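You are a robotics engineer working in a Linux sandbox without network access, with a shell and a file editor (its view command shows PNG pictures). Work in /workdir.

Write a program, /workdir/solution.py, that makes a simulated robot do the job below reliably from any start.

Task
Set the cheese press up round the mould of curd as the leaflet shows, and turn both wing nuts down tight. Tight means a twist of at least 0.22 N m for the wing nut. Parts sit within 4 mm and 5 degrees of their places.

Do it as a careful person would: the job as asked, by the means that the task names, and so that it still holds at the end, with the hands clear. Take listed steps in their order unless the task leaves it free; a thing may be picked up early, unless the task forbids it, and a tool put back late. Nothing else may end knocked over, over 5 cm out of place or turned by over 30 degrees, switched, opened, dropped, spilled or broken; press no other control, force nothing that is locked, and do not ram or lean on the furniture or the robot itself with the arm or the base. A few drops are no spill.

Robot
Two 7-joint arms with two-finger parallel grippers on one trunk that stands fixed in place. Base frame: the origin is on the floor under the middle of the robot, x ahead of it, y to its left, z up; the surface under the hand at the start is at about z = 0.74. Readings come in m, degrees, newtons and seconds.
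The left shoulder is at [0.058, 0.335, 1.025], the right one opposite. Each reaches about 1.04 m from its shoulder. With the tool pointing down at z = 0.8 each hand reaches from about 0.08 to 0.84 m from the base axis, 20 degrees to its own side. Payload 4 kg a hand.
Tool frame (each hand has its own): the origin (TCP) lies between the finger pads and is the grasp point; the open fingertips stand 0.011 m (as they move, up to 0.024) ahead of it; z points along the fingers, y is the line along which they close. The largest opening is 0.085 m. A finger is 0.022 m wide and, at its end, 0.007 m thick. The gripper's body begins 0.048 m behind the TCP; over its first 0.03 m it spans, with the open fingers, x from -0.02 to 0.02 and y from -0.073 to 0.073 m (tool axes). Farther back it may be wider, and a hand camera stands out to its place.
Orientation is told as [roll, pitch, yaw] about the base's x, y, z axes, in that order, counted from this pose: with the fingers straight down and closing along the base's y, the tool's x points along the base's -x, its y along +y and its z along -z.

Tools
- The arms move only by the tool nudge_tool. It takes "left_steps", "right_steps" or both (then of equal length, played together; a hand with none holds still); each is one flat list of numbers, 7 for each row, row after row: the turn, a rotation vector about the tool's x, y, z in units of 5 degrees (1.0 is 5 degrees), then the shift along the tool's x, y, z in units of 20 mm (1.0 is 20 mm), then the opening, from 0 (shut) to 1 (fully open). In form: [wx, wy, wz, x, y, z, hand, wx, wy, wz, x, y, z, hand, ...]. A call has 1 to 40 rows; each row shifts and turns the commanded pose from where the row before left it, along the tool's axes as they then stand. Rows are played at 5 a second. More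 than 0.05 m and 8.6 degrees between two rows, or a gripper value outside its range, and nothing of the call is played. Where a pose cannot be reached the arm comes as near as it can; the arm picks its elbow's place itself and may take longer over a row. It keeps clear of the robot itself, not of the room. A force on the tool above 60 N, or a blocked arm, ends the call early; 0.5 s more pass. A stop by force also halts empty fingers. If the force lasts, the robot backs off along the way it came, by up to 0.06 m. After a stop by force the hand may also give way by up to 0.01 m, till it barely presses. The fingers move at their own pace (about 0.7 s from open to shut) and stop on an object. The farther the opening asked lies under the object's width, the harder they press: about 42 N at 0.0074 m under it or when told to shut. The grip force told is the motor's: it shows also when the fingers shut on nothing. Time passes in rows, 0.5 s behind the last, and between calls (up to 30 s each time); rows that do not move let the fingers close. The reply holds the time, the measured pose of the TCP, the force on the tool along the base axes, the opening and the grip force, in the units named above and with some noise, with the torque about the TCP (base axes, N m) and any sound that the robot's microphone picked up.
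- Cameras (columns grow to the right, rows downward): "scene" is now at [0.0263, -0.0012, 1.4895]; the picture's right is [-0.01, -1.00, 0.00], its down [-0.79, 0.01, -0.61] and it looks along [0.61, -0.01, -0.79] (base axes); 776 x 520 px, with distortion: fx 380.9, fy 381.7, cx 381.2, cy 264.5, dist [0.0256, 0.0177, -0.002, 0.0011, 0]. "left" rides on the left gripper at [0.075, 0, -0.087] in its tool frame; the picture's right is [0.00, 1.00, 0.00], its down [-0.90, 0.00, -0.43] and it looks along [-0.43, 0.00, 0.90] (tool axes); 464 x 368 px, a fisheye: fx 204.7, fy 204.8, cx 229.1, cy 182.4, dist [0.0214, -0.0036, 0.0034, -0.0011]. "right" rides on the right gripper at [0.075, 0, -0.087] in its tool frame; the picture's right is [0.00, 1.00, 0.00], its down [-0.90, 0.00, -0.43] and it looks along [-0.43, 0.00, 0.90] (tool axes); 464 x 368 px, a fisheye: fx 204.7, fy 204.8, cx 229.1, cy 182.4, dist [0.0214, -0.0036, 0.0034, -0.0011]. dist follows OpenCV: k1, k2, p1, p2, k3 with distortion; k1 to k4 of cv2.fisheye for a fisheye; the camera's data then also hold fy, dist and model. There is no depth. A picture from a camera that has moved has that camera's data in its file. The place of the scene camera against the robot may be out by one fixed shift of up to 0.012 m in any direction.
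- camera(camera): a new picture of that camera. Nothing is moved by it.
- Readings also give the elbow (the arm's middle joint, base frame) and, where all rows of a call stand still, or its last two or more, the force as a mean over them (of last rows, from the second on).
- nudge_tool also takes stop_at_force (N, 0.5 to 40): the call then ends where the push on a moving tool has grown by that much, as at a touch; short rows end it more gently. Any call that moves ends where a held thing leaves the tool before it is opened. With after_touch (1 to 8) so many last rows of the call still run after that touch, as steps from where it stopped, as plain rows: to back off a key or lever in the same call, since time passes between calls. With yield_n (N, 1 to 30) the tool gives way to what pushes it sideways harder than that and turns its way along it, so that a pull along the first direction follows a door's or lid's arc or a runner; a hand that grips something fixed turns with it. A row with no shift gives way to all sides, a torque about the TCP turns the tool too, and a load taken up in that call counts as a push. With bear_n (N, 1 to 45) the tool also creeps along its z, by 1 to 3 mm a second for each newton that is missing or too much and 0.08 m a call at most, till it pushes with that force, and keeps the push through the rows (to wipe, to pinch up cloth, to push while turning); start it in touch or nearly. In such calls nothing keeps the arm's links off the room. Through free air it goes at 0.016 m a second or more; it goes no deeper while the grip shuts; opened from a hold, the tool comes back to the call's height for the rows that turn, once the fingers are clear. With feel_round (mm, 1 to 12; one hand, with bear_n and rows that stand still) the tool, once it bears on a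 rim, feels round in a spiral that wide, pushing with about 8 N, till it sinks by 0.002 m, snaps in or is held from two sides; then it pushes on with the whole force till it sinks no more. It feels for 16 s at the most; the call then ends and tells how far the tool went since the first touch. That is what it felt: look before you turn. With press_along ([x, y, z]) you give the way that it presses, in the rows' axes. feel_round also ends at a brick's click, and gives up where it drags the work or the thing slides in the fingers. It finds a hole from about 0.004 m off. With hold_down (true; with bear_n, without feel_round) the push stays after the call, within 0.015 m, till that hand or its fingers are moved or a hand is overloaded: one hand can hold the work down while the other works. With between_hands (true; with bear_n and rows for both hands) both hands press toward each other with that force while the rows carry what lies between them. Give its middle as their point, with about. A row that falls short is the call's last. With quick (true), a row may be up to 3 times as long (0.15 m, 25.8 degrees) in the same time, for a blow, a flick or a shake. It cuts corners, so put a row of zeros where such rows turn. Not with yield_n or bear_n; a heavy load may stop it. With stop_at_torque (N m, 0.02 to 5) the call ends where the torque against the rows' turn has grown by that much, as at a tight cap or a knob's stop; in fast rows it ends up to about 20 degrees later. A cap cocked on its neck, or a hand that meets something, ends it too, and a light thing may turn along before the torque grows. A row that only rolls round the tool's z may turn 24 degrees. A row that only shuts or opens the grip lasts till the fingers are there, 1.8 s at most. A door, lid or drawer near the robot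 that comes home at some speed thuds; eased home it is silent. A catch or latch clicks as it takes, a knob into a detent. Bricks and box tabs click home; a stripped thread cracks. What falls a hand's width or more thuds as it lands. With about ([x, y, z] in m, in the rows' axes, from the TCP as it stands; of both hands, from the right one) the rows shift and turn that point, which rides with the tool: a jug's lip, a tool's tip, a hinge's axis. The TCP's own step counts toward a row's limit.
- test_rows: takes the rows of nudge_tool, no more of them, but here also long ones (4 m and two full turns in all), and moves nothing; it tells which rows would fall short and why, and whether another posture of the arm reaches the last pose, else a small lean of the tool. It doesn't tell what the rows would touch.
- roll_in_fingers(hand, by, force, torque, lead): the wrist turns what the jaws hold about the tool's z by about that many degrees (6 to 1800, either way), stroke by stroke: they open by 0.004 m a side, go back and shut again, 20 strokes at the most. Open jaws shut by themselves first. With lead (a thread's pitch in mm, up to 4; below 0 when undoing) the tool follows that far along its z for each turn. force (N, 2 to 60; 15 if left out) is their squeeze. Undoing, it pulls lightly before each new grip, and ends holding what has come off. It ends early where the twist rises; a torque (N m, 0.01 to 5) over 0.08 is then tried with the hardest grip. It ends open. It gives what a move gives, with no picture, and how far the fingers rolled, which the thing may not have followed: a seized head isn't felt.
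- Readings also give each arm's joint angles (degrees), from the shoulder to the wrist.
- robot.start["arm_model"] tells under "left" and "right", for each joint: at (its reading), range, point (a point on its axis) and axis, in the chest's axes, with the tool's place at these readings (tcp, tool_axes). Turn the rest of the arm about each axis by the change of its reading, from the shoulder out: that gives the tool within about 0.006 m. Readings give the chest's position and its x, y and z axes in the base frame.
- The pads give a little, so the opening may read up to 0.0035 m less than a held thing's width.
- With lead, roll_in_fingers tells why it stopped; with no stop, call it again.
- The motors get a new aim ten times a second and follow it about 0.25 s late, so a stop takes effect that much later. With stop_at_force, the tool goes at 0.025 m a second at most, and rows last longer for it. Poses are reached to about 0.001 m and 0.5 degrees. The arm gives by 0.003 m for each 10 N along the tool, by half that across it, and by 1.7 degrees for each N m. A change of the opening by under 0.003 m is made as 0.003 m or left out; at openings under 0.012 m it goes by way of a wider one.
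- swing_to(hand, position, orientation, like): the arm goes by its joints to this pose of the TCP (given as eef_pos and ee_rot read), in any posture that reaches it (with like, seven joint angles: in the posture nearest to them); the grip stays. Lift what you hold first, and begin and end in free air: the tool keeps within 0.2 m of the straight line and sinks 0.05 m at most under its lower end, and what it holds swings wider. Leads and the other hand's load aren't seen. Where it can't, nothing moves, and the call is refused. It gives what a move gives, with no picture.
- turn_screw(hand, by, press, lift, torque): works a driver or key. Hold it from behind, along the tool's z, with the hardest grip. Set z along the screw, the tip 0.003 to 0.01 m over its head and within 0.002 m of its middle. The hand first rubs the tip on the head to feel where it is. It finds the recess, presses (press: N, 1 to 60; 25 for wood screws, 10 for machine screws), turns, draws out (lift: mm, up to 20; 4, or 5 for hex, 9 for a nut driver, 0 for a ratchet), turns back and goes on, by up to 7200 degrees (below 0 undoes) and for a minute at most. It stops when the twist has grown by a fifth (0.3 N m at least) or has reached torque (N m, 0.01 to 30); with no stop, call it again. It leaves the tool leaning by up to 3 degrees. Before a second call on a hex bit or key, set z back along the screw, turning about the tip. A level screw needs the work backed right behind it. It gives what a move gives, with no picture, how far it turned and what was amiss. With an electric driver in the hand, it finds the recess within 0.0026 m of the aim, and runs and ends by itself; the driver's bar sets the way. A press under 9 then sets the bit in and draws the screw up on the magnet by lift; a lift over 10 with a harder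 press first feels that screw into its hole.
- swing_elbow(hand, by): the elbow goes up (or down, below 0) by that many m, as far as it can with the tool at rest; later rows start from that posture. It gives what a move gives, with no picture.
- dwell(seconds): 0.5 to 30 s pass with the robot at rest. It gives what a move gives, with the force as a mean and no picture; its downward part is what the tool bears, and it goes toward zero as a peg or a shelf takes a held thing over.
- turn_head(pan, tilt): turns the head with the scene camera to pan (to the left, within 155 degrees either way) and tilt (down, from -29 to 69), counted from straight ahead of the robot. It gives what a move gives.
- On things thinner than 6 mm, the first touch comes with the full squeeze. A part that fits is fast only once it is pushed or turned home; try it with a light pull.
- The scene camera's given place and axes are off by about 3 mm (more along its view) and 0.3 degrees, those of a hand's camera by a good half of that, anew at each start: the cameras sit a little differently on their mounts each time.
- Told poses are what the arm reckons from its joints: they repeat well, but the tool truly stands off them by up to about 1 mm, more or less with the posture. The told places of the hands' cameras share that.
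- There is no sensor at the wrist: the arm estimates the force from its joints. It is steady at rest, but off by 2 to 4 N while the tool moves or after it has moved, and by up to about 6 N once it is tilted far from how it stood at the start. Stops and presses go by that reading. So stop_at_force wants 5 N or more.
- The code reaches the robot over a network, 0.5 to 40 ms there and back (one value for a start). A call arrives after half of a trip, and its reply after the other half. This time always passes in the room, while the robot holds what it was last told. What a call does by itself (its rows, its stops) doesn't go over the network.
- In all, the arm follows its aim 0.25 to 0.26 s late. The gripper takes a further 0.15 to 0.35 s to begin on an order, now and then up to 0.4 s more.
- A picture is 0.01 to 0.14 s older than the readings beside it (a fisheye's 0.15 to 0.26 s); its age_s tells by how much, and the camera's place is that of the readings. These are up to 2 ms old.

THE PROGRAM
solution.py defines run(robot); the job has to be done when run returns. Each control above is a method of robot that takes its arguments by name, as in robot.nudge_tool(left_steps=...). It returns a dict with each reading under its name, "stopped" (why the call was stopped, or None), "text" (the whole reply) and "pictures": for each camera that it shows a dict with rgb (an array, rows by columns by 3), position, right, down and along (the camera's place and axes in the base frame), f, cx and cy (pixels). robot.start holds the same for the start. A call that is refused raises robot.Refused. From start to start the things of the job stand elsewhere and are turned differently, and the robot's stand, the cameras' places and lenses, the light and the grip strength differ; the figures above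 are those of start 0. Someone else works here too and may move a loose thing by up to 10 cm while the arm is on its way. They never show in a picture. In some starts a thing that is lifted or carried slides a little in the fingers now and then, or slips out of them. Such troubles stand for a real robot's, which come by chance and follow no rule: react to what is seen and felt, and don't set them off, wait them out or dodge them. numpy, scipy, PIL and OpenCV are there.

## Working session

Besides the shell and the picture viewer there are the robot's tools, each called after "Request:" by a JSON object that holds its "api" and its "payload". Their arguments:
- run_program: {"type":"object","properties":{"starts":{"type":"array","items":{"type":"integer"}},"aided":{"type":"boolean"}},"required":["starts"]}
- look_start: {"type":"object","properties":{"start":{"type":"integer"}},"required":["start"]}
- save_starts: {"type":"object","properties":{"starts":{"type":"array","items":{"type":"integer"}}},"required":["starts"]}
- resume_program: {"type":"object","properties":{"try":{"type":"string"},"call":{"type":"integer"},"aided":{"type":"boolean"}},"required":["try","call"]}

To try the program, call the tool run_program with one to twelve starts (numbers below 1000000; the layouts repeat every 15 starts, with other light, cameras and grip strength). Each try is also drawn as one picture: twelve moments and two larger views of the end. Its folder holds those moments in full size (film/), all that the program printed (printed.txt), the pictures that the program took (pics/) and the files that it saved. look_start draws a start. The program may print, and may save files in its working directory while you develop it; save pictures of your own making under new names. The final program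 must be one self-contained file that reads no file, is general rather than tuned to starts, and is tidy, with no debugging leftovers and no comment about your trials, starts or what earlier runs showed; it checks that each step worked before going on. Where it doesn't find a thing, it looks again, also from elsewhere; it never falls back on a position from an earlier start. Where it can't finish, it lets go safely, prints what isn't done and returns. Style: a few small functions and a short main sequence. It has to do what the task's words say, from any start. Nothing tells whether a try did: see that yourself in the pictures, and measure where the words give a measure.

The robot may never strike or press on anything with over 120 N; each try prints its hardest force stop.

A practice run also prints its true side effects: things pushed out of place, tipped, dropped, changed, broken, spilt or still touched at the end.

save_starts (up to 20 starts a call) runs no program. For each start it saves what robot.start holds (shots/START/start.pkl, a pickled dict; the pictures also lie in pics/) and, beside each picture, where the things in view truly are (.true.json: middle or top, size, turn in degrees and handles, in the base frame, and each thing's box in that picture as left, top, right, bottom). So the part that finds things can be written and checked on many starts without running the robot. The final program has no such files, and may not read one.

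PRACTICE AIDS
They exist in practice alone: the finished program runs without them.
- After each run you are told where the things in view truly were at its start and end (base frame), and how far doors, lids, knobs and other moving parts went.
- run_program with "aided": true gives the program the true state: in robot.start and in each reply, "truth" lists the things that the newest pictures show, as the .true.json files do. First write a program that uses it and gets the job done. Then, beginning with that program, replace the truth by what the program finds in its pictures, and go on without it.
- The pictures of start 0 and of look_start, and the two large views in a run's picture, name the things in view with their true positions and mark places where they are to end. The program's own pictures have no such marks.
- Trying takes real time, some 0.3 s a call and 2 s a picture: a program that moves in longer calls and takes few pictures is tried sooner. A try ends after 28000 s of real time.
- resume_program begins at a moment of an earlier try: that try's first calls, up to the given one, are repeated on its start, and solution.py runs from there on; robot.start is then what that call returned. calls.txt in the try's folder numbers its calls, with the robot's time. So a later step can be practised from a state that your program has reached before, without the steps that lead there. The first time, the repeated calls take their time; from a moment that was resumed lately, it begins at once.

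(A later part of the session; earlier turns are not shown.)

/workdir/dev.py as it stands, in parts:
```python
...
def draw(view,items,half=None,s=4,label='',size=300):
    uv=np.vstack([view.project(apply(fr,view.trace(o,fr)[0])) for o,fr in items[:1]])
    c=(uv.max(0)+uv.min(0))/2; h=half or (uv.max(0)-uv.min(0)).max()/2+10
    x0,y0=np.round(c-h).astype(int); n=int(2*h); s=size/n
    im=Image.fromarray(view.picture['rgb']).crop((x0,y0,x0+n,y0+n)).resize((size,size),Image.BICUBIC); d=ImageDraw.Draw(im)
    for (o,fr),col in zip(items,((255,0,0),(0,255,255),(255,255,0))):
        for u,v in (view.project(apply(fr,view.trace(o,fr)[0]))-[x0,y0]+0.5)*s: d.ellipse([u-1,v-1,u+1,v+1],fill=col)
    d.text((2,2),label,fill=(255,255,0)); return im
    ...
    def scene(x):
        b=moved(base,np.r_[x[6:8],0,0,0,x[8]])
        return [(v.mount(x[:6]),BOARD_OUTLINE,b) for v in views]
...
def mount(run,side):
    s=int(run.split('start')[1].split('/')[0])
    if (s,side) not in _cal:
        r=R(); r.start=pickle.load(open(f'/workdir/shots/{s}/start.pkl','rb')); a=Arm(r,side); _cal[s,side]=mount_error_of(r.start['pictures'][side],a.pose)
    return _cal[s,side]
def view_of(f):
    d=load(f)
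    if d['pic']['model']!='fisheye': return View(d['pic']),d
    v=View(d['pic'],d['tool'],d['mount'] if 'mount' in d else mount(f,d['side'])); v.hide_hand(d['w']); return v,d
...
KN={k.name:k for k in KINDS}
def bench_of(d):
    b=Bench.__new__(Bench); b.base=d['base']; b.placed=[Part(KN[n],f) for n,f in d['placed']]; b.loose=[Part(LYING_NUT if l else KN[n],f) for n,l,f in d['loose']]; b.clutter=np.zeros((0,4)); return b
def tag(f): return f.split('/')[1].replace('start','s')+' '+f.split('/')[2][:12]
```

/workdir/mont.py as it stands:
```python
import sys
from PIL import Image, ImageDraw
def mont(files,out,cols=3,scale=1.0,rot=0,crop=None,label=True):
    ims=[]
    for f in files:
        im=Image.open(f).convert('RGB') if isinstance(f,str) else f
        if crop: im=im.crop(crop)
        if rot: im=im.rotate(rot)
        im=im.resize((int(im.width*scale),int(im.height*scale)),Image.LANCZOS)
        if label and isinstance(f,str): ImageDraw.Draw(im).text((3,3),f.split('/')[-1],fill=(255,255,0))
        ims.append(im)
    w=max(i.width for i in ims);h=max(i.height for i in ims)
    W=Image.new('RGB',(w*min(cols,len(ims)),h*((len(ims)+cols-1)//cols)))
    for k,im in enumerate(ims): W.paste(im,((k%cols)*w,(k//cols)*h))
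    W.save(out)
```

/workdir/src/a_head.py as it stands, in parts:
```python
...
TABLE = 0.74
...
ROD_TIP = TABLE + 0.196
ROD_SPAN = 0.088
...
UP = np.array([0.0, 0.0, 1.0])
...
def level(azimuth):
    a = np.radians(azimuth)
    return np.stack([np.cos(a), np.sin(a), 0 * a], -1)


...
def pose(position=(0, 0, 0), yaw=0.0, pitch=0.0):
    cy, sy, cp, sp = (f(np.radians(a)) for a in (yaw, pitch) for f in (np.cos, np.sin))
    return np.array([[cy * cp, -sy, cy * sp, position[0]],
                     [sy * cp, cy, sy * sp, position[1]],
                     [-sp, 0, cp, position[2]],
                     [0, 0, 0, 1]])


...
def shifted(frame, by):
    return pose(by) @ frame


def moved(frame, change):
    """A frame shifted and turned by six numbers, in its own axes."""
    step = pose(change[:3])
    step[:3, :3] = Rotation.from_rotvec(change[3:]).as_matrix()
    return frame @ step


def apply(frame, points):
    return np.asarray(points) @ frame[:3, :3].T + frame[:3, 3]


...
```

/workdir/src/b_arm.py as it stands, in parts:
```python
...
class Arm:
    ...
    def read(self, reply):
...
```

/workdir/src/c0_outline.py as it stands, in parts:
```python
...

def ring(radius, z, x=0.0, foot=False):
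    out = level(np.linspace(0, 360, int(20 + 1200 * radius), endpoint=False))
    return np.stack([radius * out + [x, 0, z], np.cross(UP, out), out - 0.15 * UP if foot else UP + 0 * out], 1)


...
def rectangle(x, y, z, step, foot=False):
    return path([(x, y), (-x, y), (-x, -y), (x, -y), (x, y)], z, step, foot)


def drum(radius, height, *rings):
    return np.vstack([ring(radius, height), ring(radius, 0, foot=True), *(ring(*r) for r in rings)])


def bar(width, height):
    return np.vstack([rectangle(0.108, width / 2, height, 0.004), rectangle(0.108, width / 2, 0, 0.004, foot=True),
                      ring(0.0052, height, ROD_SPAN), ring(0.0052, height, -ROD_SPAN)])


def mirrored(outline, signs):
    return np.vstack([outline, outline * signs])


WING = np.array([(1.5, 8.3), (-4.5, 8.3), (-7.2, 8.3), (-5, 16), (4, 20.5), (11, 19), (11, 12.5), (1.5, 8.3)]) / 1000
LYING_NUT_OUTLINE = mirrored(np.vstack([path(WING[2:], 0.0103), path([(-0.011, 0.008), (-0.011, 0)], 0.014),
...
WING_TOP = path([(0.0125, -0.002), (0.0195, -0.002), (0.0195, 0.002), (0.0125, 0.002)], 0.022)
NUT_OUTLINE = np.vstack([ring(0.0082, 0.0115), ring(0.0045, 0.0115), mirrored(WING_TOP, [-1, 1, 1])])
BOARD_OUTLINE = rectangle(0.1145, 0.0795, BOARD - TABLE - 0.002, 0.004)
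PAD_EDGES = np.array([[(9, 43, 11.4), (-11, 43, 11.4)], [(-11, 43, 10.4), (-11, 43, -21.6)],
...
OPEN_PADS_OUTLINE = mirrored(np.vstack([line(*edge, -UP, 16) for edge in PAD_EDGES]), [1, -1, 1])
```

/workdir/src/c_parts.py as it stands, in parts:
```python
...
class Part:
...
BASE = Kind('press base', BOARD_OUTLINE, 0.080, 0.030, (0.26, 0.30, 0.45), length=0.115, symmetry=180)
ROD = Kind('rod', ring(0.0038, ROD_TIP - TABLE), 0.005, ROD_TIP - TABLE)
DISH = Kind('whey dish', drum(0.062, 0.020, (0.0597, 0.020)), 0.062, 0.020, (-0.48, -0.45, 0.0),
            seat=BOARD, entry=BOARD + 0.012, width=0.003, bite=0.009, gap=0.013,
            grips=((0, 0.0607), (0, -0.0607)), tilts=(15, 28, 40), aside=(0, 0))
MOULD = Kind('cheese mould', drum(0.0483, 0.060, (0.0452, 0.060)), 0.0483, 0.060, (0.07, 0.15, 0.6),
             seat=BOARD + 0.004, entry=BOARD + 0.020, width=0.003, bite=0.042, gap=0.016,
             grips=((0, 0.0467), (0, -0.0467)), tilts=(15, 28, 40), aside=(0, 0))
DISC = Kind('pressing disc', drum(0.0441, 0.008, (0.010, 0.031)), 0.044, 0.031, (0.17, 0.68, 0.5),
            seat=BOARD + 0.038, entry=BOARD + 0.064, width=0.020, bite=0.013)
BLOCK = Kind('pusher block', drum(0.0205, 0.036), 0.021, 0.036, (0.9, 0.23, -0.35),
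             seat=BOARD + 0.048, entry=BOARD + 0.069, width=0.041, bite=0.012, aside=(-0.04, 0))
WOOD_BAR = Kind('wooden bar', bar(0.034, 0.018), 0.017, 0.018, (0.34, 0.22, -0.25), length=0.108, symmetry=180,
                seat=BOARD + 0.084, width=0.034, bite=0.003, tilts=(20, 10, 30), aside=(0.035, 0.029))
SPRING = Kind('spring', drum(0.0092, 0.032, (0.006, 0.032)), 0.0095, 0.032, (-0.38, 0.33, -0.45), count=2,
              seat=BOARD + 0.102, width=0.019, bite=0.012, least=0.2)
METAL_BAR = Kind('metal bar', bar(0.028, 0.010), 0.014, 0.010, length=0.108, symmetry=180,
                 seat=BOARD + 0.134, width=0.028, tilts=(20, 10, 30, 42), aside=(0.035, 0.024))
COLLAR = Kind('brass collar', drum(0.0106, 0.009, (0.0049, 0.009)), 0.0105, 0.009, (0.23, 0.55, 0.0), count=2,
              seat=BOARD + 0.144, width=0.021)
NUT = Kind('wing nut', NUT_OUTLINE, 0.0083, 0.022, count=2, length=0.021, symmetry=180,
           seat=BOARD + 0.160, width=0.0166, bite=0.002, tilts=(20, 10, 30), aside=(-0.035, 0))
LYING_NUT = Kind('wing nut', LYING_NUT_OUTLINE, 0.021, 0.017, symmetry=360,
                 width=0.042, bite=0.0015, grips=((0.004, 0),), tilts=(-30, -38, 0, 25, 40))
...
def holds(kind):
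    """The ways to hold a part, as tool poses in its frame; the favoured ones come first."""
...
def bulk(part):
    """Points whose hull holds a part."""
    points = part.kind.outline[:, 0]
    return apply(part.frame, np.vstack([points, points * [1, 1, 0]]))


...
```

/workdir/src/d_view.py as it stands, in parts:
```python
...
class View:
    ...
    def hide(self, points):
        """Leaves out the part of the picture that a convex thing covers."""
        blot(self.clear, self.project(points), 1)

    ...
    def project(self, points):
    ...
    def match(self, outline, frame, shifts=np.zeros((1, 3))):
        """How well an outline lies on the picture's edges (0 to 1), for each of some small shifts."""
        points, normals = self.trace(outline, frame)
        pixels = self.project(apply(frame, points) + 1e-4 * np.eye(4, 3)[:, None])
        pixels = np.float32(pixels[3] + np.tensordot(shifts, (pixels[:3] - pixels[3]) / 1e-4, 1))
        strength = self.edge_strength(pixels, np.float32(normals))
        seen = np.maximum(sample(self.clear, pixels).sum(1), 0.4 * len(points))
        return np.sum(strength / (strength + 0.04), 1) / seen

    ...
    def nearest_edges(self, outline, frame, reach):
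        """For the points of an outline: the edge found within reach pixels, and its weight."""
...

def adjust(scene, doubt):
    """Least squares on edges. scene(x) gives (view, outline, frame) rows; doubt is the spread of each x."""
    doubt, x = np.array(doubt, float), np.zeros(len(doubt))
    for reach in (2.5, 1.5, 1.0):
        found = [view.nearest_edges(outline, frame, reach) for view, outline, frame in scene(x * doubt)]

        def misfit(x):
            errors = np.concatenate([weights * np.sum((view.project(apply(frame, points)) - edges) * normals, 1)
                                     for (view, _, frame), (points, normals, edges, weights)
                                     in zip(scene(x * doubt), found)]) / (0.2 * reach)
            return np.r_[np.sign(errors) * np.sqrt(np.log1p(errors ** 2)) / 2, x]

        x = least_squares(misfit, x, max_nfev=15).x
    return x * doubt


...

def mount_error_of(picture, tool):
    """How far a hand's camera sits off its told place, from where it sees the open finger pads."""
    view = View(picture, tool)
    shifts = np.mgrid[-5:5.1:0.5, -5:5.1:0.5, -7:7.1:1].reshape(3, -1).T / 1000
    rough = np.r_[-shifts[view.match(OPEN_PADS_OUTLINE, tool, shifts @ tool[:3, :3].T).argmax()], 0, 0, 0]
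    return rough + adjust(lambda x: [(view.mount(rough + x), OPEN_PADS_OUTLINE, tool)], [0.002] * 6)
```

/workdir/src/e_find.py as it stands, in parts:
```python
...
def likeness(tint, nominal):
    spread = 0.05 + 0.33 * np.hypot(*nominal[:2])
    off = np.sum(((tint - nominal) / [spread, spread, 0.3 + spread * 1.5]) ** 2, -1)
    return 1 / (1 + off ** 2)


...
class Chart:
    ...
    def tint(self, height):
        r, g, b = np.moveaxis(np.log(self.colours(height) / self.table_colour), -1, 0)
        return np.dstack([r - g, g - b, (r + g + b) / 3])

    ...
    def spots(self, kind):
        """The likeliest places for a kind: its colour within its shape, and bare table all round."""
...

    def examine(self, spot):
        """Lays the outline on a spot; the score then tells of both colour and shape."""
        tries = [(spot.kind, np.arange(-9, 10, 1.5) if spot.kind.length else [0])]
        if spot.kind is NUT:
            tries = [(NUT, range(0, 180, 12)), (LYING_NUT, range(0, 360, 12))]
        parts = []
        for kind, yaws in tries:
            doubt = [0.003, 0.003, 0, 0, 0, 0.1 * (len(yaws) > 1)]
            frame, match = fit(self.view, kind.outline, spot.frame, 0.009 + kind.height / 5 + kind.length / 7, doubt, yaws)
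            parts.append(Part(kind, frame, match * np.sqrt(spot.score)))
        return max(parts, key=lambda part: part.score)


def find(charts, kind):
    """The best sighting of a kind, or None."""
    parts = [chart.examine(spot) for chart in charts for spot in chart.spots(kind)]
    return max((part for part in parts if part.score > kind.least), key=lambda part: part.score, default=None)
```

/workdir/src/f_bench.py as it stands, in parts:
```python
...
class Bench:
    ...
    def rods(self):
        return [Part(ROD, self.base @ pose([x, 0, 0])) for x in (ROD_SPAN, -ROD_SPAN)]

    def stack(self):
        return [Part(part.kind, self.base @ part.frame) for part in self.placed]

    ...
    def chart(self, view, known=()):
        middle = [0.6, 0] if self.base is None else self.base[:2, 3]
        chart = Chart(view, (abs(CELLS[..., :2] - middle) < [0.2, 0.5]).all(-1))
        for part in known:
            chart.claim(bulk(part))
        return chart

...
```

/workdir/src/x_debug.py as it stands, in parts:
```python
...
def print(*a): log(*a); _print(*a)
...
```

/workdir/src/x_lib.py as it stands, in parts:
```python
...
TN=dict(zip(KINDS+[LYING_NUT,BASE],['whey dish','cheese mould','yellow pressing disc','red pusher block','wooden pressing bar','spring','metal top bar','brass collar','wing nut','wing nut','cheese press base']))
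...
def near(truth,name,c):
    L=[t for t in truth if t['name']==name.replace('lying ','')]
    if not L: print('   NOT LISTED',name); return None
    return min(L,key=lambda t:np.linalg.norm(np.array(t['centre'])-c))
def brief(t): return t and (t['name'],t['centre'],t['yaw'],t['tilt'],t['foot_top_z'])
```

View /workdir/pics/a.png

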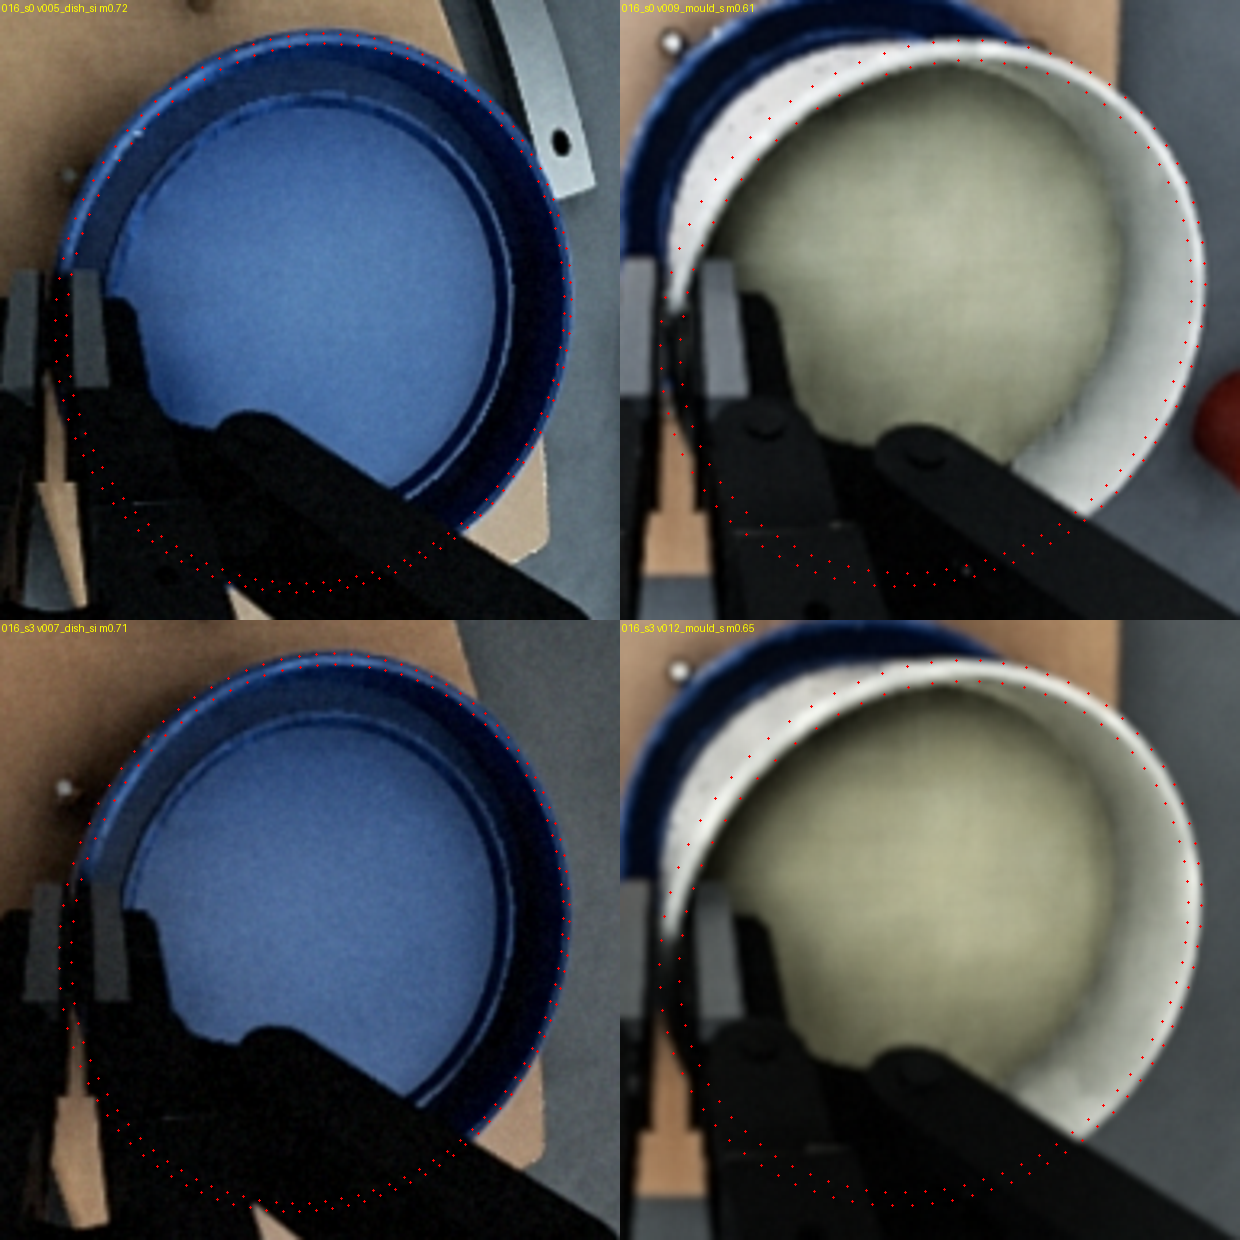

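```bash
cd /workdir && python3 - <<'EOF'
p='src/c0_outline.py'; s=open(p).read()
s=s.replace('''def ring(radius, z, x=0.0, foot=False):
    out = level(np.linspace(0, 360, int(20 + 1200 * radius), endpoint=False))
    return np.stack([radius * out + [x, 0, z], np.cross(UP, out), out - 0.15 * UP if foot else UP + 0 * out], 1)
''','''def ring(radius, z, outward=0.0, upward=1.0, x=0.0):
    out = level(np.linspace(0, 360, int(20 + 1200 * radius), endpoint=False))
    return np.stack([radius * out + [x, 0, z], np.cross(UP, out), outward * out + upward * UP], 1)
''')
s=s.replace('''def drum(radius, height, *rings):
    return np.vstack([ring(radius, height), ring(radius, 0, foot=True), *(ring(*r) for r in rings)])


def bar(width, height):
    return np.vstack([rectangle(0.108, width / 2, height, 0.004), rectangle(0.108, width / 2, 0, 0.004, foot=True),
                      ring(0.0052, height, ROD_SPAN), ring(0.0052, height, -ROD_SPAN)])
''','''def drum(radius, height, *rings):
    return np.vstack([ring(radius, height), ring(radius, 0, 1, -0.0015 / height), *rings])


def cup(radius, inner, height):
    """Only those edges of a thin wall that stand against something else."""
    return np.vstack([ring(radius, height, -1, 0.0015 / height), ring(inner, height, 1, 0),
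                      ring(radius, 0, 1, -0.0015 / height)])


def bar(width, height):
    return np.vstack([rectangle(0.1079, width / 2, height, 0.004), rectangle(0.1079, width / 2, 0, 0.004, foot=True),
                      ring(0.0051, height, x=ROD_SPAN), ring(0.0051, height, x=-ROD_SPAN)])
''')
s=s.replace("NUT_OUTLINE = np.vstack([ring(0.0082, 0.0115), ring(0.0045, 0.0115),","NUT_OUTLINE = np.vstack([ring(0.0077, 0.0115), ring(0.0046, 0.0115),")
s=s.replace("BOARD_OUTLINE =","""COLLAR_OUTLINE = drum(0.0106, 0.009, ring(0.0046, 0, -1, 0.05), ring(0.0049, 0.009, 1, -0.05))
SPRING_OUTLINE = drum(0.009, 0.031, ring(0.0059, 0.031), ring(0.0059, 0.002, -1, -0.05))
BOARD_OUTLINE =""")
open(p,'w').write(s)

p='src/c_parts.py'; s=open(p).read()
s=s.replace("ring(0.0038, ROD_TIP - TABLE)","ring(0.0032, ROD_TIP - TABLE)")
s=s.replace("drum(0.062, 0.020, (0.0597, 0.020)), 0.062, 0.020, (-0.48, -0.45, 0.0)","cup(0.0624, 0.0598, 0.020), 0.062, 0.020, (-0.51, -0.48, -0.1)")
s=s.replace("drum(0.0483, 0.060, (0.0452, 0.060)), 0.0483, 0.060, (0.07, 0.15, 0.6)","cup(0.0482, 0.0455, 0.060), 0.048, 0.060, (0.07, 0.18, 0.6)")
s=s.replace("drum(0.0441, 0.008, (0.010, 0.031))","drum(0.0442, 0.008, ring(0.0093, 0.031))")
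s=s.replace("(0.9, 0.23, -0.35)","(0.97, 0.24, -0.5)").replace("bar(0.034, 0.018), 0.017, 0.018, (0.34, 0.22, -0.25)","bar(0.0336, 0.018), 0.017, 0.018, (0.32, 0.19, -0.25)")
s=s.replace("drum(0.0092, 0.032, (0.006, 0.032)), 0.0095, 0.032, (-0.38, 0.33, -0.45)","SPRING_OUTLINE, 0.0095, 0.032, (-0.54, 0.49, -0.85)")
s=s.replace("bar(0.028, 0.010)","bar(0.0273, 0.010)")
s=s.replace("drum(0.0106, 0.009, (0.0049, 0.009)), 0.0105, 0.009, (0.23, 0.55, 0.0)","COLLAR_OUTLINE, 0.0105, 0.009, (0.27, 0.7, -0.3)")
open(p,'w').write(s)

p='src/d_view.py'; s=open(p).read()
a=s.index("def adjust("); b=s.index("def mount_error_of")
s=s[:a]+'''def adjust(scene, doubt, start):
    """Least squares on edges. scene(x) gives a view, an outline and its frame; doubt is the usual size of each x."""
    doubt = np.array(doubt, float)
    x = np.divide(start, doubt, out=0 * doubt, where=doubt > 0)
    for reach in (2.0, 1.4, 1.0):
        view, outline, frame = scene(x * doubt)
        points, normals, edges, weights = view.nearest_edges(outline, frame, reach)

        def misfit(x):
            view, _, frame = scene(x * doubt)
            errors = weights * np.sum((view.project(apply(frame, points)) - edges) * normals, 1) / (0.2 * reach)
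            return np.r_[softened(errors) / 2, 2 * softened(x / 2)]

        x = least_squares(misfit, x, max_nfev=15).x
    return x * doubt


def softened(errors):
    return np.sign(errors) * np.sqrt(np.log1p(errors ** 2))


def fit(view, outline, frame, reach, doubt, turns=((0, 0, 0),)):
    """Lays an outline on the picture: within reach of a frame along its axes, and near one of some turns of it."""
    pixel = np.linalg.norm(frame[:3, 3] - view.centre) / view.picture['f']
    grids = [np.arange(-int(far / step), int(far / step) + 1) * step for far, step in zip(reach, (pixel, pixel, 0.0015))]
    shifts = np.stack(np.meshgrid(*grids), -1).reshape(-1, 3)
    changes = np.array([[*shift, *turn] for turn in np.radians(turns) for shift in shifts])
    matches = np.concatenate([view.match(outline, moved(frame, [0, 0, 0, *turn]), shifts @ frame[:3, :3].T)
                              for turn in np.radians(turns)])
    unlikely = np.sum(softened(changes / (np.array(doubt) + 1e-9) / 2) ** 2, 1)
    start = changes[(matches - 0.02 * unlikely).argmax()]
    frame = moved(frame, adjust(lambda x: (view, outline, moved(frame, x)), doubt, start))
    return frame, view.match(outline, frame)[0]


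def fit_flat(view, part, reach, yaws=(0,)):
    """Fits a part that stands level at a known height."""
    doubt = [reach / 2, reach / 2, 0, 0, 0, np.radians(np.ptp(yaws))]
    return fit(view, part.kind.outline, part.frame, (reach, reach, 0), doubt, [(0, 0, yaw) for yaw in yaws])


def fit_held(view, kind, hold):
    """Fits a part in the fingers, where it may have slid, swung or drooped."""
    grip = apply(hold, [0, 0, 0.016])
    outline = kind.outline - [grip, [0, 0, 0], [0, 0, 0]]
    droops = (-4, -2, 0, 2, 4) if abs(grip[1]) > 0.02 else (0,)
    doubt = [0.0015, 0.0004, 0.0006, 0.03 if len(droops) > 1 else 0.006, 0.012, 0.008 * (kind.length > 0)]
    frame, match = fit(view, outline, view.tool @ np.linalg.inv(hold) @ pose(grip), (0.008, 0.001, 0.008), doubt,
                       [(droop, swing, 0) for droop in droops for swing in (-9, -6, -3, 0, 3, 6, 9)])
    return frame @ pose(-grip), match


'''+s[b:]
s=s.replace("adjust(lambda x: [(view.mount(rough + x), OPEN_PADS_OUTLINE, tool)], [0.002] * 6)","adjust(lambda x: (view.mount(rough + x), OPEN_PADS_OUTLINE, tool), [0.002] * 6, np.zeros(6))")
s=s.replace("0.4 * len(points))","0.2 * len(points))")
open(p,'w').write(s)

p='src/e_find.py'; s=open(p).read()
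s=s.replace('''    spread = 0.05 + 0.33 * np.hypot(*nominal[:2])
    off = np.sum(((tint - nominal) / [spread, spread, 0.3 + spread * 1.5]) ** 2, -1)
''','''    """How like a nominal tint the tints are (0 to 1); they may well be paler or deeper."""
    hue, spread = np.array(nominal[:2]), 0.05 + 0.25 * np.hypot(*nominal[:2])
    depth = np.clip(tint[..., :2] @ hue / (hue @ hue), 0.75, 1.25)
    off = (np.sum((tint[..., :2] - depth[..., None] * hue) ** 2, -1) / spread ** 2
           + ((tint[..., 2] - nominal[2]) / (0.3 + 2.2 * spread)) ** 2)
''')
a=s.index("    def examine(")
s=s[:a]+'''    def examine(self, spot):
        """Lays the outline on a spot; the score then tells of both colour and shape."""
        tries = [(spot.kind, np.arange(-9, 10, 1.5) if spot.kind.length else [0])]
        if spot.kind is NUT:
            tries = [(NUT, range(-90, 90, 12)), (LYING_NUT, range(-180, 180, 12))]
        parts = []
        for kind, yaws in tries:
            frame, match = fit_flat(self.view, Part(kind, spot.frame), 0.009 + kind.height / 5 + kind.length / 7, yaws)
            parts.append(Part(kind, frame, match * np.sqrt(spot.score)))
        return max(parts, key=lambda part: part.score)


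def find(charts, kind):
    """The best sighting of a kind, or None."""
    parts = [chart.examine(spot) for chart in charts for spot in chart.spots(kind)]
    return max((part for part in parts if part.score > kind.least), key=lambda part: part.score, default=None)
'''
open(p,'w').write(s)
EOF
cat > u7.py <<'EOF'
exec(open('dev.py').read())
import sys
from collections import defaultdict
R_=defaultdict(list); ims=[]
def nominal(kind,hold): return min((h for h,_ in holds(kind)),key=lambda h:np.linalg.norm((h-hold)[:3,:3])+30*np.linalg.norm((h-hold)[:3,3]))
for f in sorted(sum([glob.glob(g) for g in sys.argv[1].split(',')],[])):
    v,d=view_of(f); kind=KN[d['kind']]; hold=nominal(kind,d['hold']); prior=d['tool']@np.linalg.inv(hold)
    if prior[2,3]>0.956: continue
    b=bench_of(d); held,m=fit_held(v,kind,hold)
    v.hide(bulk(Part(kind,held))); c=v.clear.copy()
    for p in b.stack(): v.hide(bulk(p))
    b.base,mb=fit_flat(v,Part(BASE,b.base),0.007,np.arange(-3,3.1)); v.clear=c
    c=apply(held,[0,0,kind.height/2]); L=[t for t in d['truth'] if t['name']==TN[kind] and np.linalg.norm(c-t['centre'])<0.02]; B=[t for t in d['truth'] if t['name']==TN[BASE]]
    if not L or not B: continue
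    A=prior[:3,:3]; e=(c-L[0]['centre']); eb=(b.base[:3,3]-B[0]['centre'])*[1,1,0]; out=np.r_[(e-eb)@A*1000,m,np.degrees(np.arccos(held[2,2])),L[0]['tilt'],(held-prior)[:3,3]@A*1000]
    s=''
    if kind.entry==ROD_TIP:
        rod=min(b.rods(),key=lambda p:np.linalg.norm(p.place-v.centre)); fr,mt=fit(v,ROD.outline,rod.frame,(.002,.002,0),[.0007,.0007,0,0,0,0]); s=f'tip {np.round((fr-rod.frame)[:3,3]@A*1000,1)[:2]} {mt:.2f}'
        ims.append(draw(v,[(ROD.outline,rod.frame),(ROD.outline,fr)],half=14,label=f'{tag(f)} m{mt:.2f}',size=190))
    R_[kind.name].append(out)
    if len(sys.argv)>2: print(tag(f),d['side'][0],'rel',out[:3].round(1),f'm {m:.2f} tilt {out[4]:.1f}/{out[5]:.0f} mv',out[6:].round(1),s)
for k,X in R_.items(): X=np.array(X); print(f'{k:14}',len(X),'mean',X[:,:3].mean(0).round(1),'sd',X[:,:3].std(0).round(1),'max',abs(X[:,:3]).max(0).round(1),'m',X[:,3].min().round(2))
mont(ims[:48],'pics/a.png',8)
EOF
time python3 u7.py 'runs/016_start*/v*sight_load.pkl' v
```

```text
016_s0 v005_dish_si l rel [-1.1  2.2 -0.1] m 0.71 tilt 1.0/1 mv [-0.3 -0.5  1.3] 
016_s0 v009_mould_s r rel [-0.6 -0.   0.8] m 0.79 tilt 0.3/1 mv [ 0.1  0.  -0.2] 
016_s0 v013_disc_si l rel [0.2 0.4 0.7] m 0.57 tilt 0.9/1 mv [-1.  -0.1 -0.2] 
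016_s0 v017_block_s r rel [0.1 0.5 0.5] m 0.60 tilt 0.1/0 mv [ 0.7 -1.  -0.1] 
016_s0 v021_bar_sig r rel [-0.9 -0.9 -0.3] m 0.63 tilt 0.4/1 mv [-0.2 -0.5 -0.1] tip [0.1 0. ] 0.41
016_s0 v025_spring_ l rel [1.  0.1 0.7] m 0.59 tilt 2.5/1 mv [-1.5 -0.2  0.3] tip [0.7 0.5] 0.85
016_s0 v026_spring_ l rel [0.6 0.2 0.1] m 0.57 tilt 3.0/2 mv [-1.3 -0.2  0.2] tip [0.6 0.2] 0.83
016_s0 v030_spring_ r rel [-0.3 -1.   0.1] m 0.55 tilt 1.5/1 mv [-0.9 -0.5  0. ] tip [-0.9 -0.6] 0.79
016_s0 v034_bar_sig r rel [-1.1 -0.9  0.6] m 0.76 tilt 0.1/1 mv [ 2.1 -0.5  0.1] tip [-0.7 -0.8] 0.64
016_s0 v039_collar_ l rel [-0.2  0.1  0.9] m 0.71 tilt 0.3/0 mv [ 1.2 -0.5  0.1] tip [-0.8  0.3] 0.23
016_s0 v040_collar_ l rel [ 0.  -0.3  0.4] m 0.68 tilt 0.5/0 mv [0.8 0.  0.1] tip [0.4 0.2] 0.34
016_s0 v041_collar_ l rel [ 0.  -0.2  0.1] m 0.71 tilt 0.3/0 mv [0.9 0.  0.1] tip [-0.7  0.2] 0.28
016_s0 v042_collar_ l rel [ 0.1 -0.   0.2] m 0.69 tilt 0.2/0 mv [ 0.7 -0.2  0.1] tip [-0.8  0.4] 0.32
016_s1 v005_dish_si l rel [-1.2  2.  -0.3] m 0.64 tilt 1.9/2 mv [-1.2  1.  -2. ] 
016_s1 v009_mould_s r rel [ 0.2 -0.5 -0.5] m 0.84 tilt 2.3/2 mv [ 1.3  1.7 -1.2] 
016_s1 v013_disc_si l rel [0.  0.3 0.6] m 0.54 tilt 0.9/0 mv [-0.6 -0.   0.3] 
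016_s1 v017_block_s r rel [ 0.9 -0.1  0.5] m 0.63 tilt 0.5/0 mv [ 0.2 -0.8 -0.1] 
016_s1 v114_bar_sig l rel [-0.6 -1.1 -1.1] m 0.68 tilt 0.2/0 mv [ 1.3  0.4 -0.2] tip [ 0.4 -0.4] 0.71
016_s1 v118_spring_ l rel [ 0.6  0.1 -0.2] m 0.58 tilt 1.2/1 mv [-1.5  0.3  0. ] tip [0.4 0.2] 0.75
016_s1 v124_spring_ r rel [0.9 0.8 0.2] m 0.47 tilt 0.5/0 mv [-0.8 -0.1 -0.1] tip [-0.2 -0.4] 0.75
016_s1 v128_bar_sig r rel [-0.5 -0.7 -0.1] m 0.78 tilt 0.1/1 mv [ 0.7 -1.  -0. ] tip [-0.  -0.7] 0.77
016_s1 v132_collar_ l rel [ 0.1 -0.8  0. ] m 0.68 tilt 0.4/0 mv [ 1.1 -0.1  0.1] tip [-0.   0.2] 0.15
016_s1 v133_collar_ l rel [-0.1 -1.3  0.5] m 0.68 tilt 0.3/0 mv [ 1.1 -0.1  0.1] tip [-0.1 -0. ] 0.23
016_s1 v145_collar_ r rel [0.3 0.1 0.8] m 0.63 tilt 0.4/0 mv [ 0.1 -0.5  0. ] tip [0.1 0. ] 0.57
016_s1 v146_collar_ r rel [-0.2 -0.4  1.5] m 0.63 tilt 0.4/0 mv [-0.2 -0.5  0. ] tip [-0.4  0.1] 0.60
016_s1 v151_nut_sig r rel [-0.6 -0.4  0.3] m 0.51 tilt 0.5/1 mv [-0.7 -0.8 -0.2] tip [-0.1 -0.5] 0.61
016_s1 v156_nut_sig l rel [ 0.4 -0.9 -0.6] m 0.52 tilt 0.8/1 mv [-0.3 -0.  -0.1] tip [-0.1 -0.6] 0.73
016_s1 v157_nut_sig l rel [ 0.2 -0.4 -0.3] m 0.51 tilt 1.1/1 mv [-0.5  0.  -0. ] tip [ 0.6 -0.7] 0.65
016_s12 v005_dish_si l rel [-1.9 -1.3 -1.3] m 0.68 tilt 1.7/3 mv [1.  0.7 2.3] 
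016_s12 v009_mould_s r rel [-0.7 -0.2 -0.3] m 0.85 tilt 1.0/1 mv [1.5 1.4 0.2] 
016_s12 v013_disc_si l rel [ 0.  -0.   0.2] m 0.54 tilt 1.3/1 mv [-1.4 -0.   0.4] 
016_s12 v017_block_s r rel [-0.2 -0.2  0.8] m 0.66 tilt 0.2/0 mv [-0.3 -0.   0.6] 
016_s12 v021_bar_sig r rel [-0.5 -0.3  0.2] m 0.69 tilt 0.3/0 mv [1.  0.9 0.3] tip [-0.2 -0.2] 0.61
016_s12 v025_spring_ l rel [-0.   1.2 -1. ] m 0.50 tilt 0.4/1 mv [-0.3 -0.1 -0.2] tip [-0.3  0.2] 0.78
016_s12 v029_spring_ r rel [ 0.2 -0.5  0.3] m 0.60 tilt 0.9/0 mv [-0.5 -0.1  0.1] tip [ 0.2 -1. ] 0.54
016_s3 v007_dish_si l rel [-1.2  1.8  1.1] m 0.69 tilt 3.5/3 mv [-1.6  1.7 -3.9] 
016_s3 v012_mould_s r rel [-1.3 -1.8 -0.2] m 0.80 tilt 1.1/0 mv [3.7 0.3 0.5] 
016_s3 v017_disc_si l rel [0.3 0.3 1.1] m 0.58 tilt 1.7/2 mv [-1.1  0.3  0.6] 
016_s3 v021_block_s r rel [-1.5 -2.4  0. ] m 0.65 tilt 0.2/0 mv [-0.9  1.3  0.4] 
016_s3 v028_bar_sig l rel [-0.   0.   1.1] m 0.70 tilt 1.0/2 mv [ 0.   0.  -3.5] tip [ 0.5 -0.4] 0.65
016_s3 v029_bar_sig l rel [-0.1 -0.1  0. ] m 0.70 tilt 0.5/1 mv [-0.2  0.1 -4.3] tip [ 0.1 -0.4] 0.59
016_s3 v033_spring_ l rel [0.8 0.  0.7] m 0.54 tilt 0.7/1 mv [-1.4  0.1  0. ] tip [0.5 0.3] 0.80
016_s3 v037_spring_ r rel [-1.1 -0.1  0.5] m 0.49 tilt 1.2/1 mv [-0.8  0.2  0. ] tip [-0.4 -0.4] 0.70
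016_s3 v041_bar_sig r rel [-2.7  0.   2.1] m 0.76 tilt 0.2/0 mv [1.2 0.3 0.5] tip [-0.6 -0.2] 0.60
016_s3 v046_collar_ l rel [-0.4  0.9  0.8] m 0.73 tilt 0.4/0 mv [-0.3  0.2  0.1] tip [-0.5  1. ] 0.37
whey dish      4 mean [-1.4  1.2 -0.1] sd [0.3 1.5 0.8] max [1.9 2.2 1.3] m 0.64
cheese mould   4 mean [-0.6 -0.6 -0.1] sd [0.5 0.7 0.5] max [1.3 1.8 0.8] m 0.79
pressing disc  4 mean [0.1 0.2 0.6] sd [0.1 0.2 0.3] max [0.3 0.4 1.1] m 0.54
pusher block   4 mean [-0.2 -0.6  0.5] sd [0.9 1.1 0.3] max [1.5 2.4 0.8] m 0.6
wooden bar     5 mean [-0.4 -0.5 -0. ] sd [0.3 0.4 0.7] max [0.9 1.1 1.1] m 0.63
spring         9 mean [0.3 0.1 0.2] sd [0.7 0.6 0.5] max [1.1 1.2 1. ] m 0.47
metal bar      3 mean [-1.4 -0.5  0.9] sd [0.9 0.4 0.9] max [2.7 0.9 2.1] m 0.76
brass collar   9 mean [-0.  -0.2  0.6] sd [0.2 0.6 0.4] max [0.4 1.3 1.5] m 0.63
wing nut       3 mean [-0.  -0.6 -0.2] sd [0.4 0.2 0.3] max [0.6 0.9 0.6] m 0.51
real	0m8.149s
user	0m8.029s
sys	0m0.424s
```

```bash
cd /workdir && cat > u8.py <<'EOF'
exec(open('dev.py').read())
import sys
def nominal(kind,hold): return min((h for h,_ in holds(kind)),key=lambda h:np.linalg.norm((h-hold)[:3,:3])+30*np.linalg.norm((h-hold)[:3,3]))
ims=[]
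for f in sorted(sum([glob.glob(g) for g in sys.argv[1].split(',')],[])):
    v,d=view_of(f); kind=KN[d['kind']]; hold=nominal(kind,d['hold']); held,m=fit_held(v,kind,hold)
    t=near(d['truth'],kind.name,held[:3,3]); print(brief(t),d['w'],apply(held,[0,0,kind.height/2]))
    tr=shifted(held,t['centre']-apply(held,[0,0,kind.height/2]))
    ims.append(draw(v,[(kind.outline,held),(kind.outline,tr)],size=780,label=tag(f)))
mont(ims,'pics/a.png',2)
EOF
python3 u8.py 'runs/016_start1/v005*,runs/016_start3/v007*'
```

```text
('whey dish', [0.609, 0.001, 0.802], -110.0, 2, [0.789, 0.815]) 0.004 [0.6115 0.0022 0.8017]
('whey dish', [0.606, 0.001, 0.8], -112.0, 3, [0.785, 0.815]) 0.0036 [0.6087 0.0023 0.8011]
```

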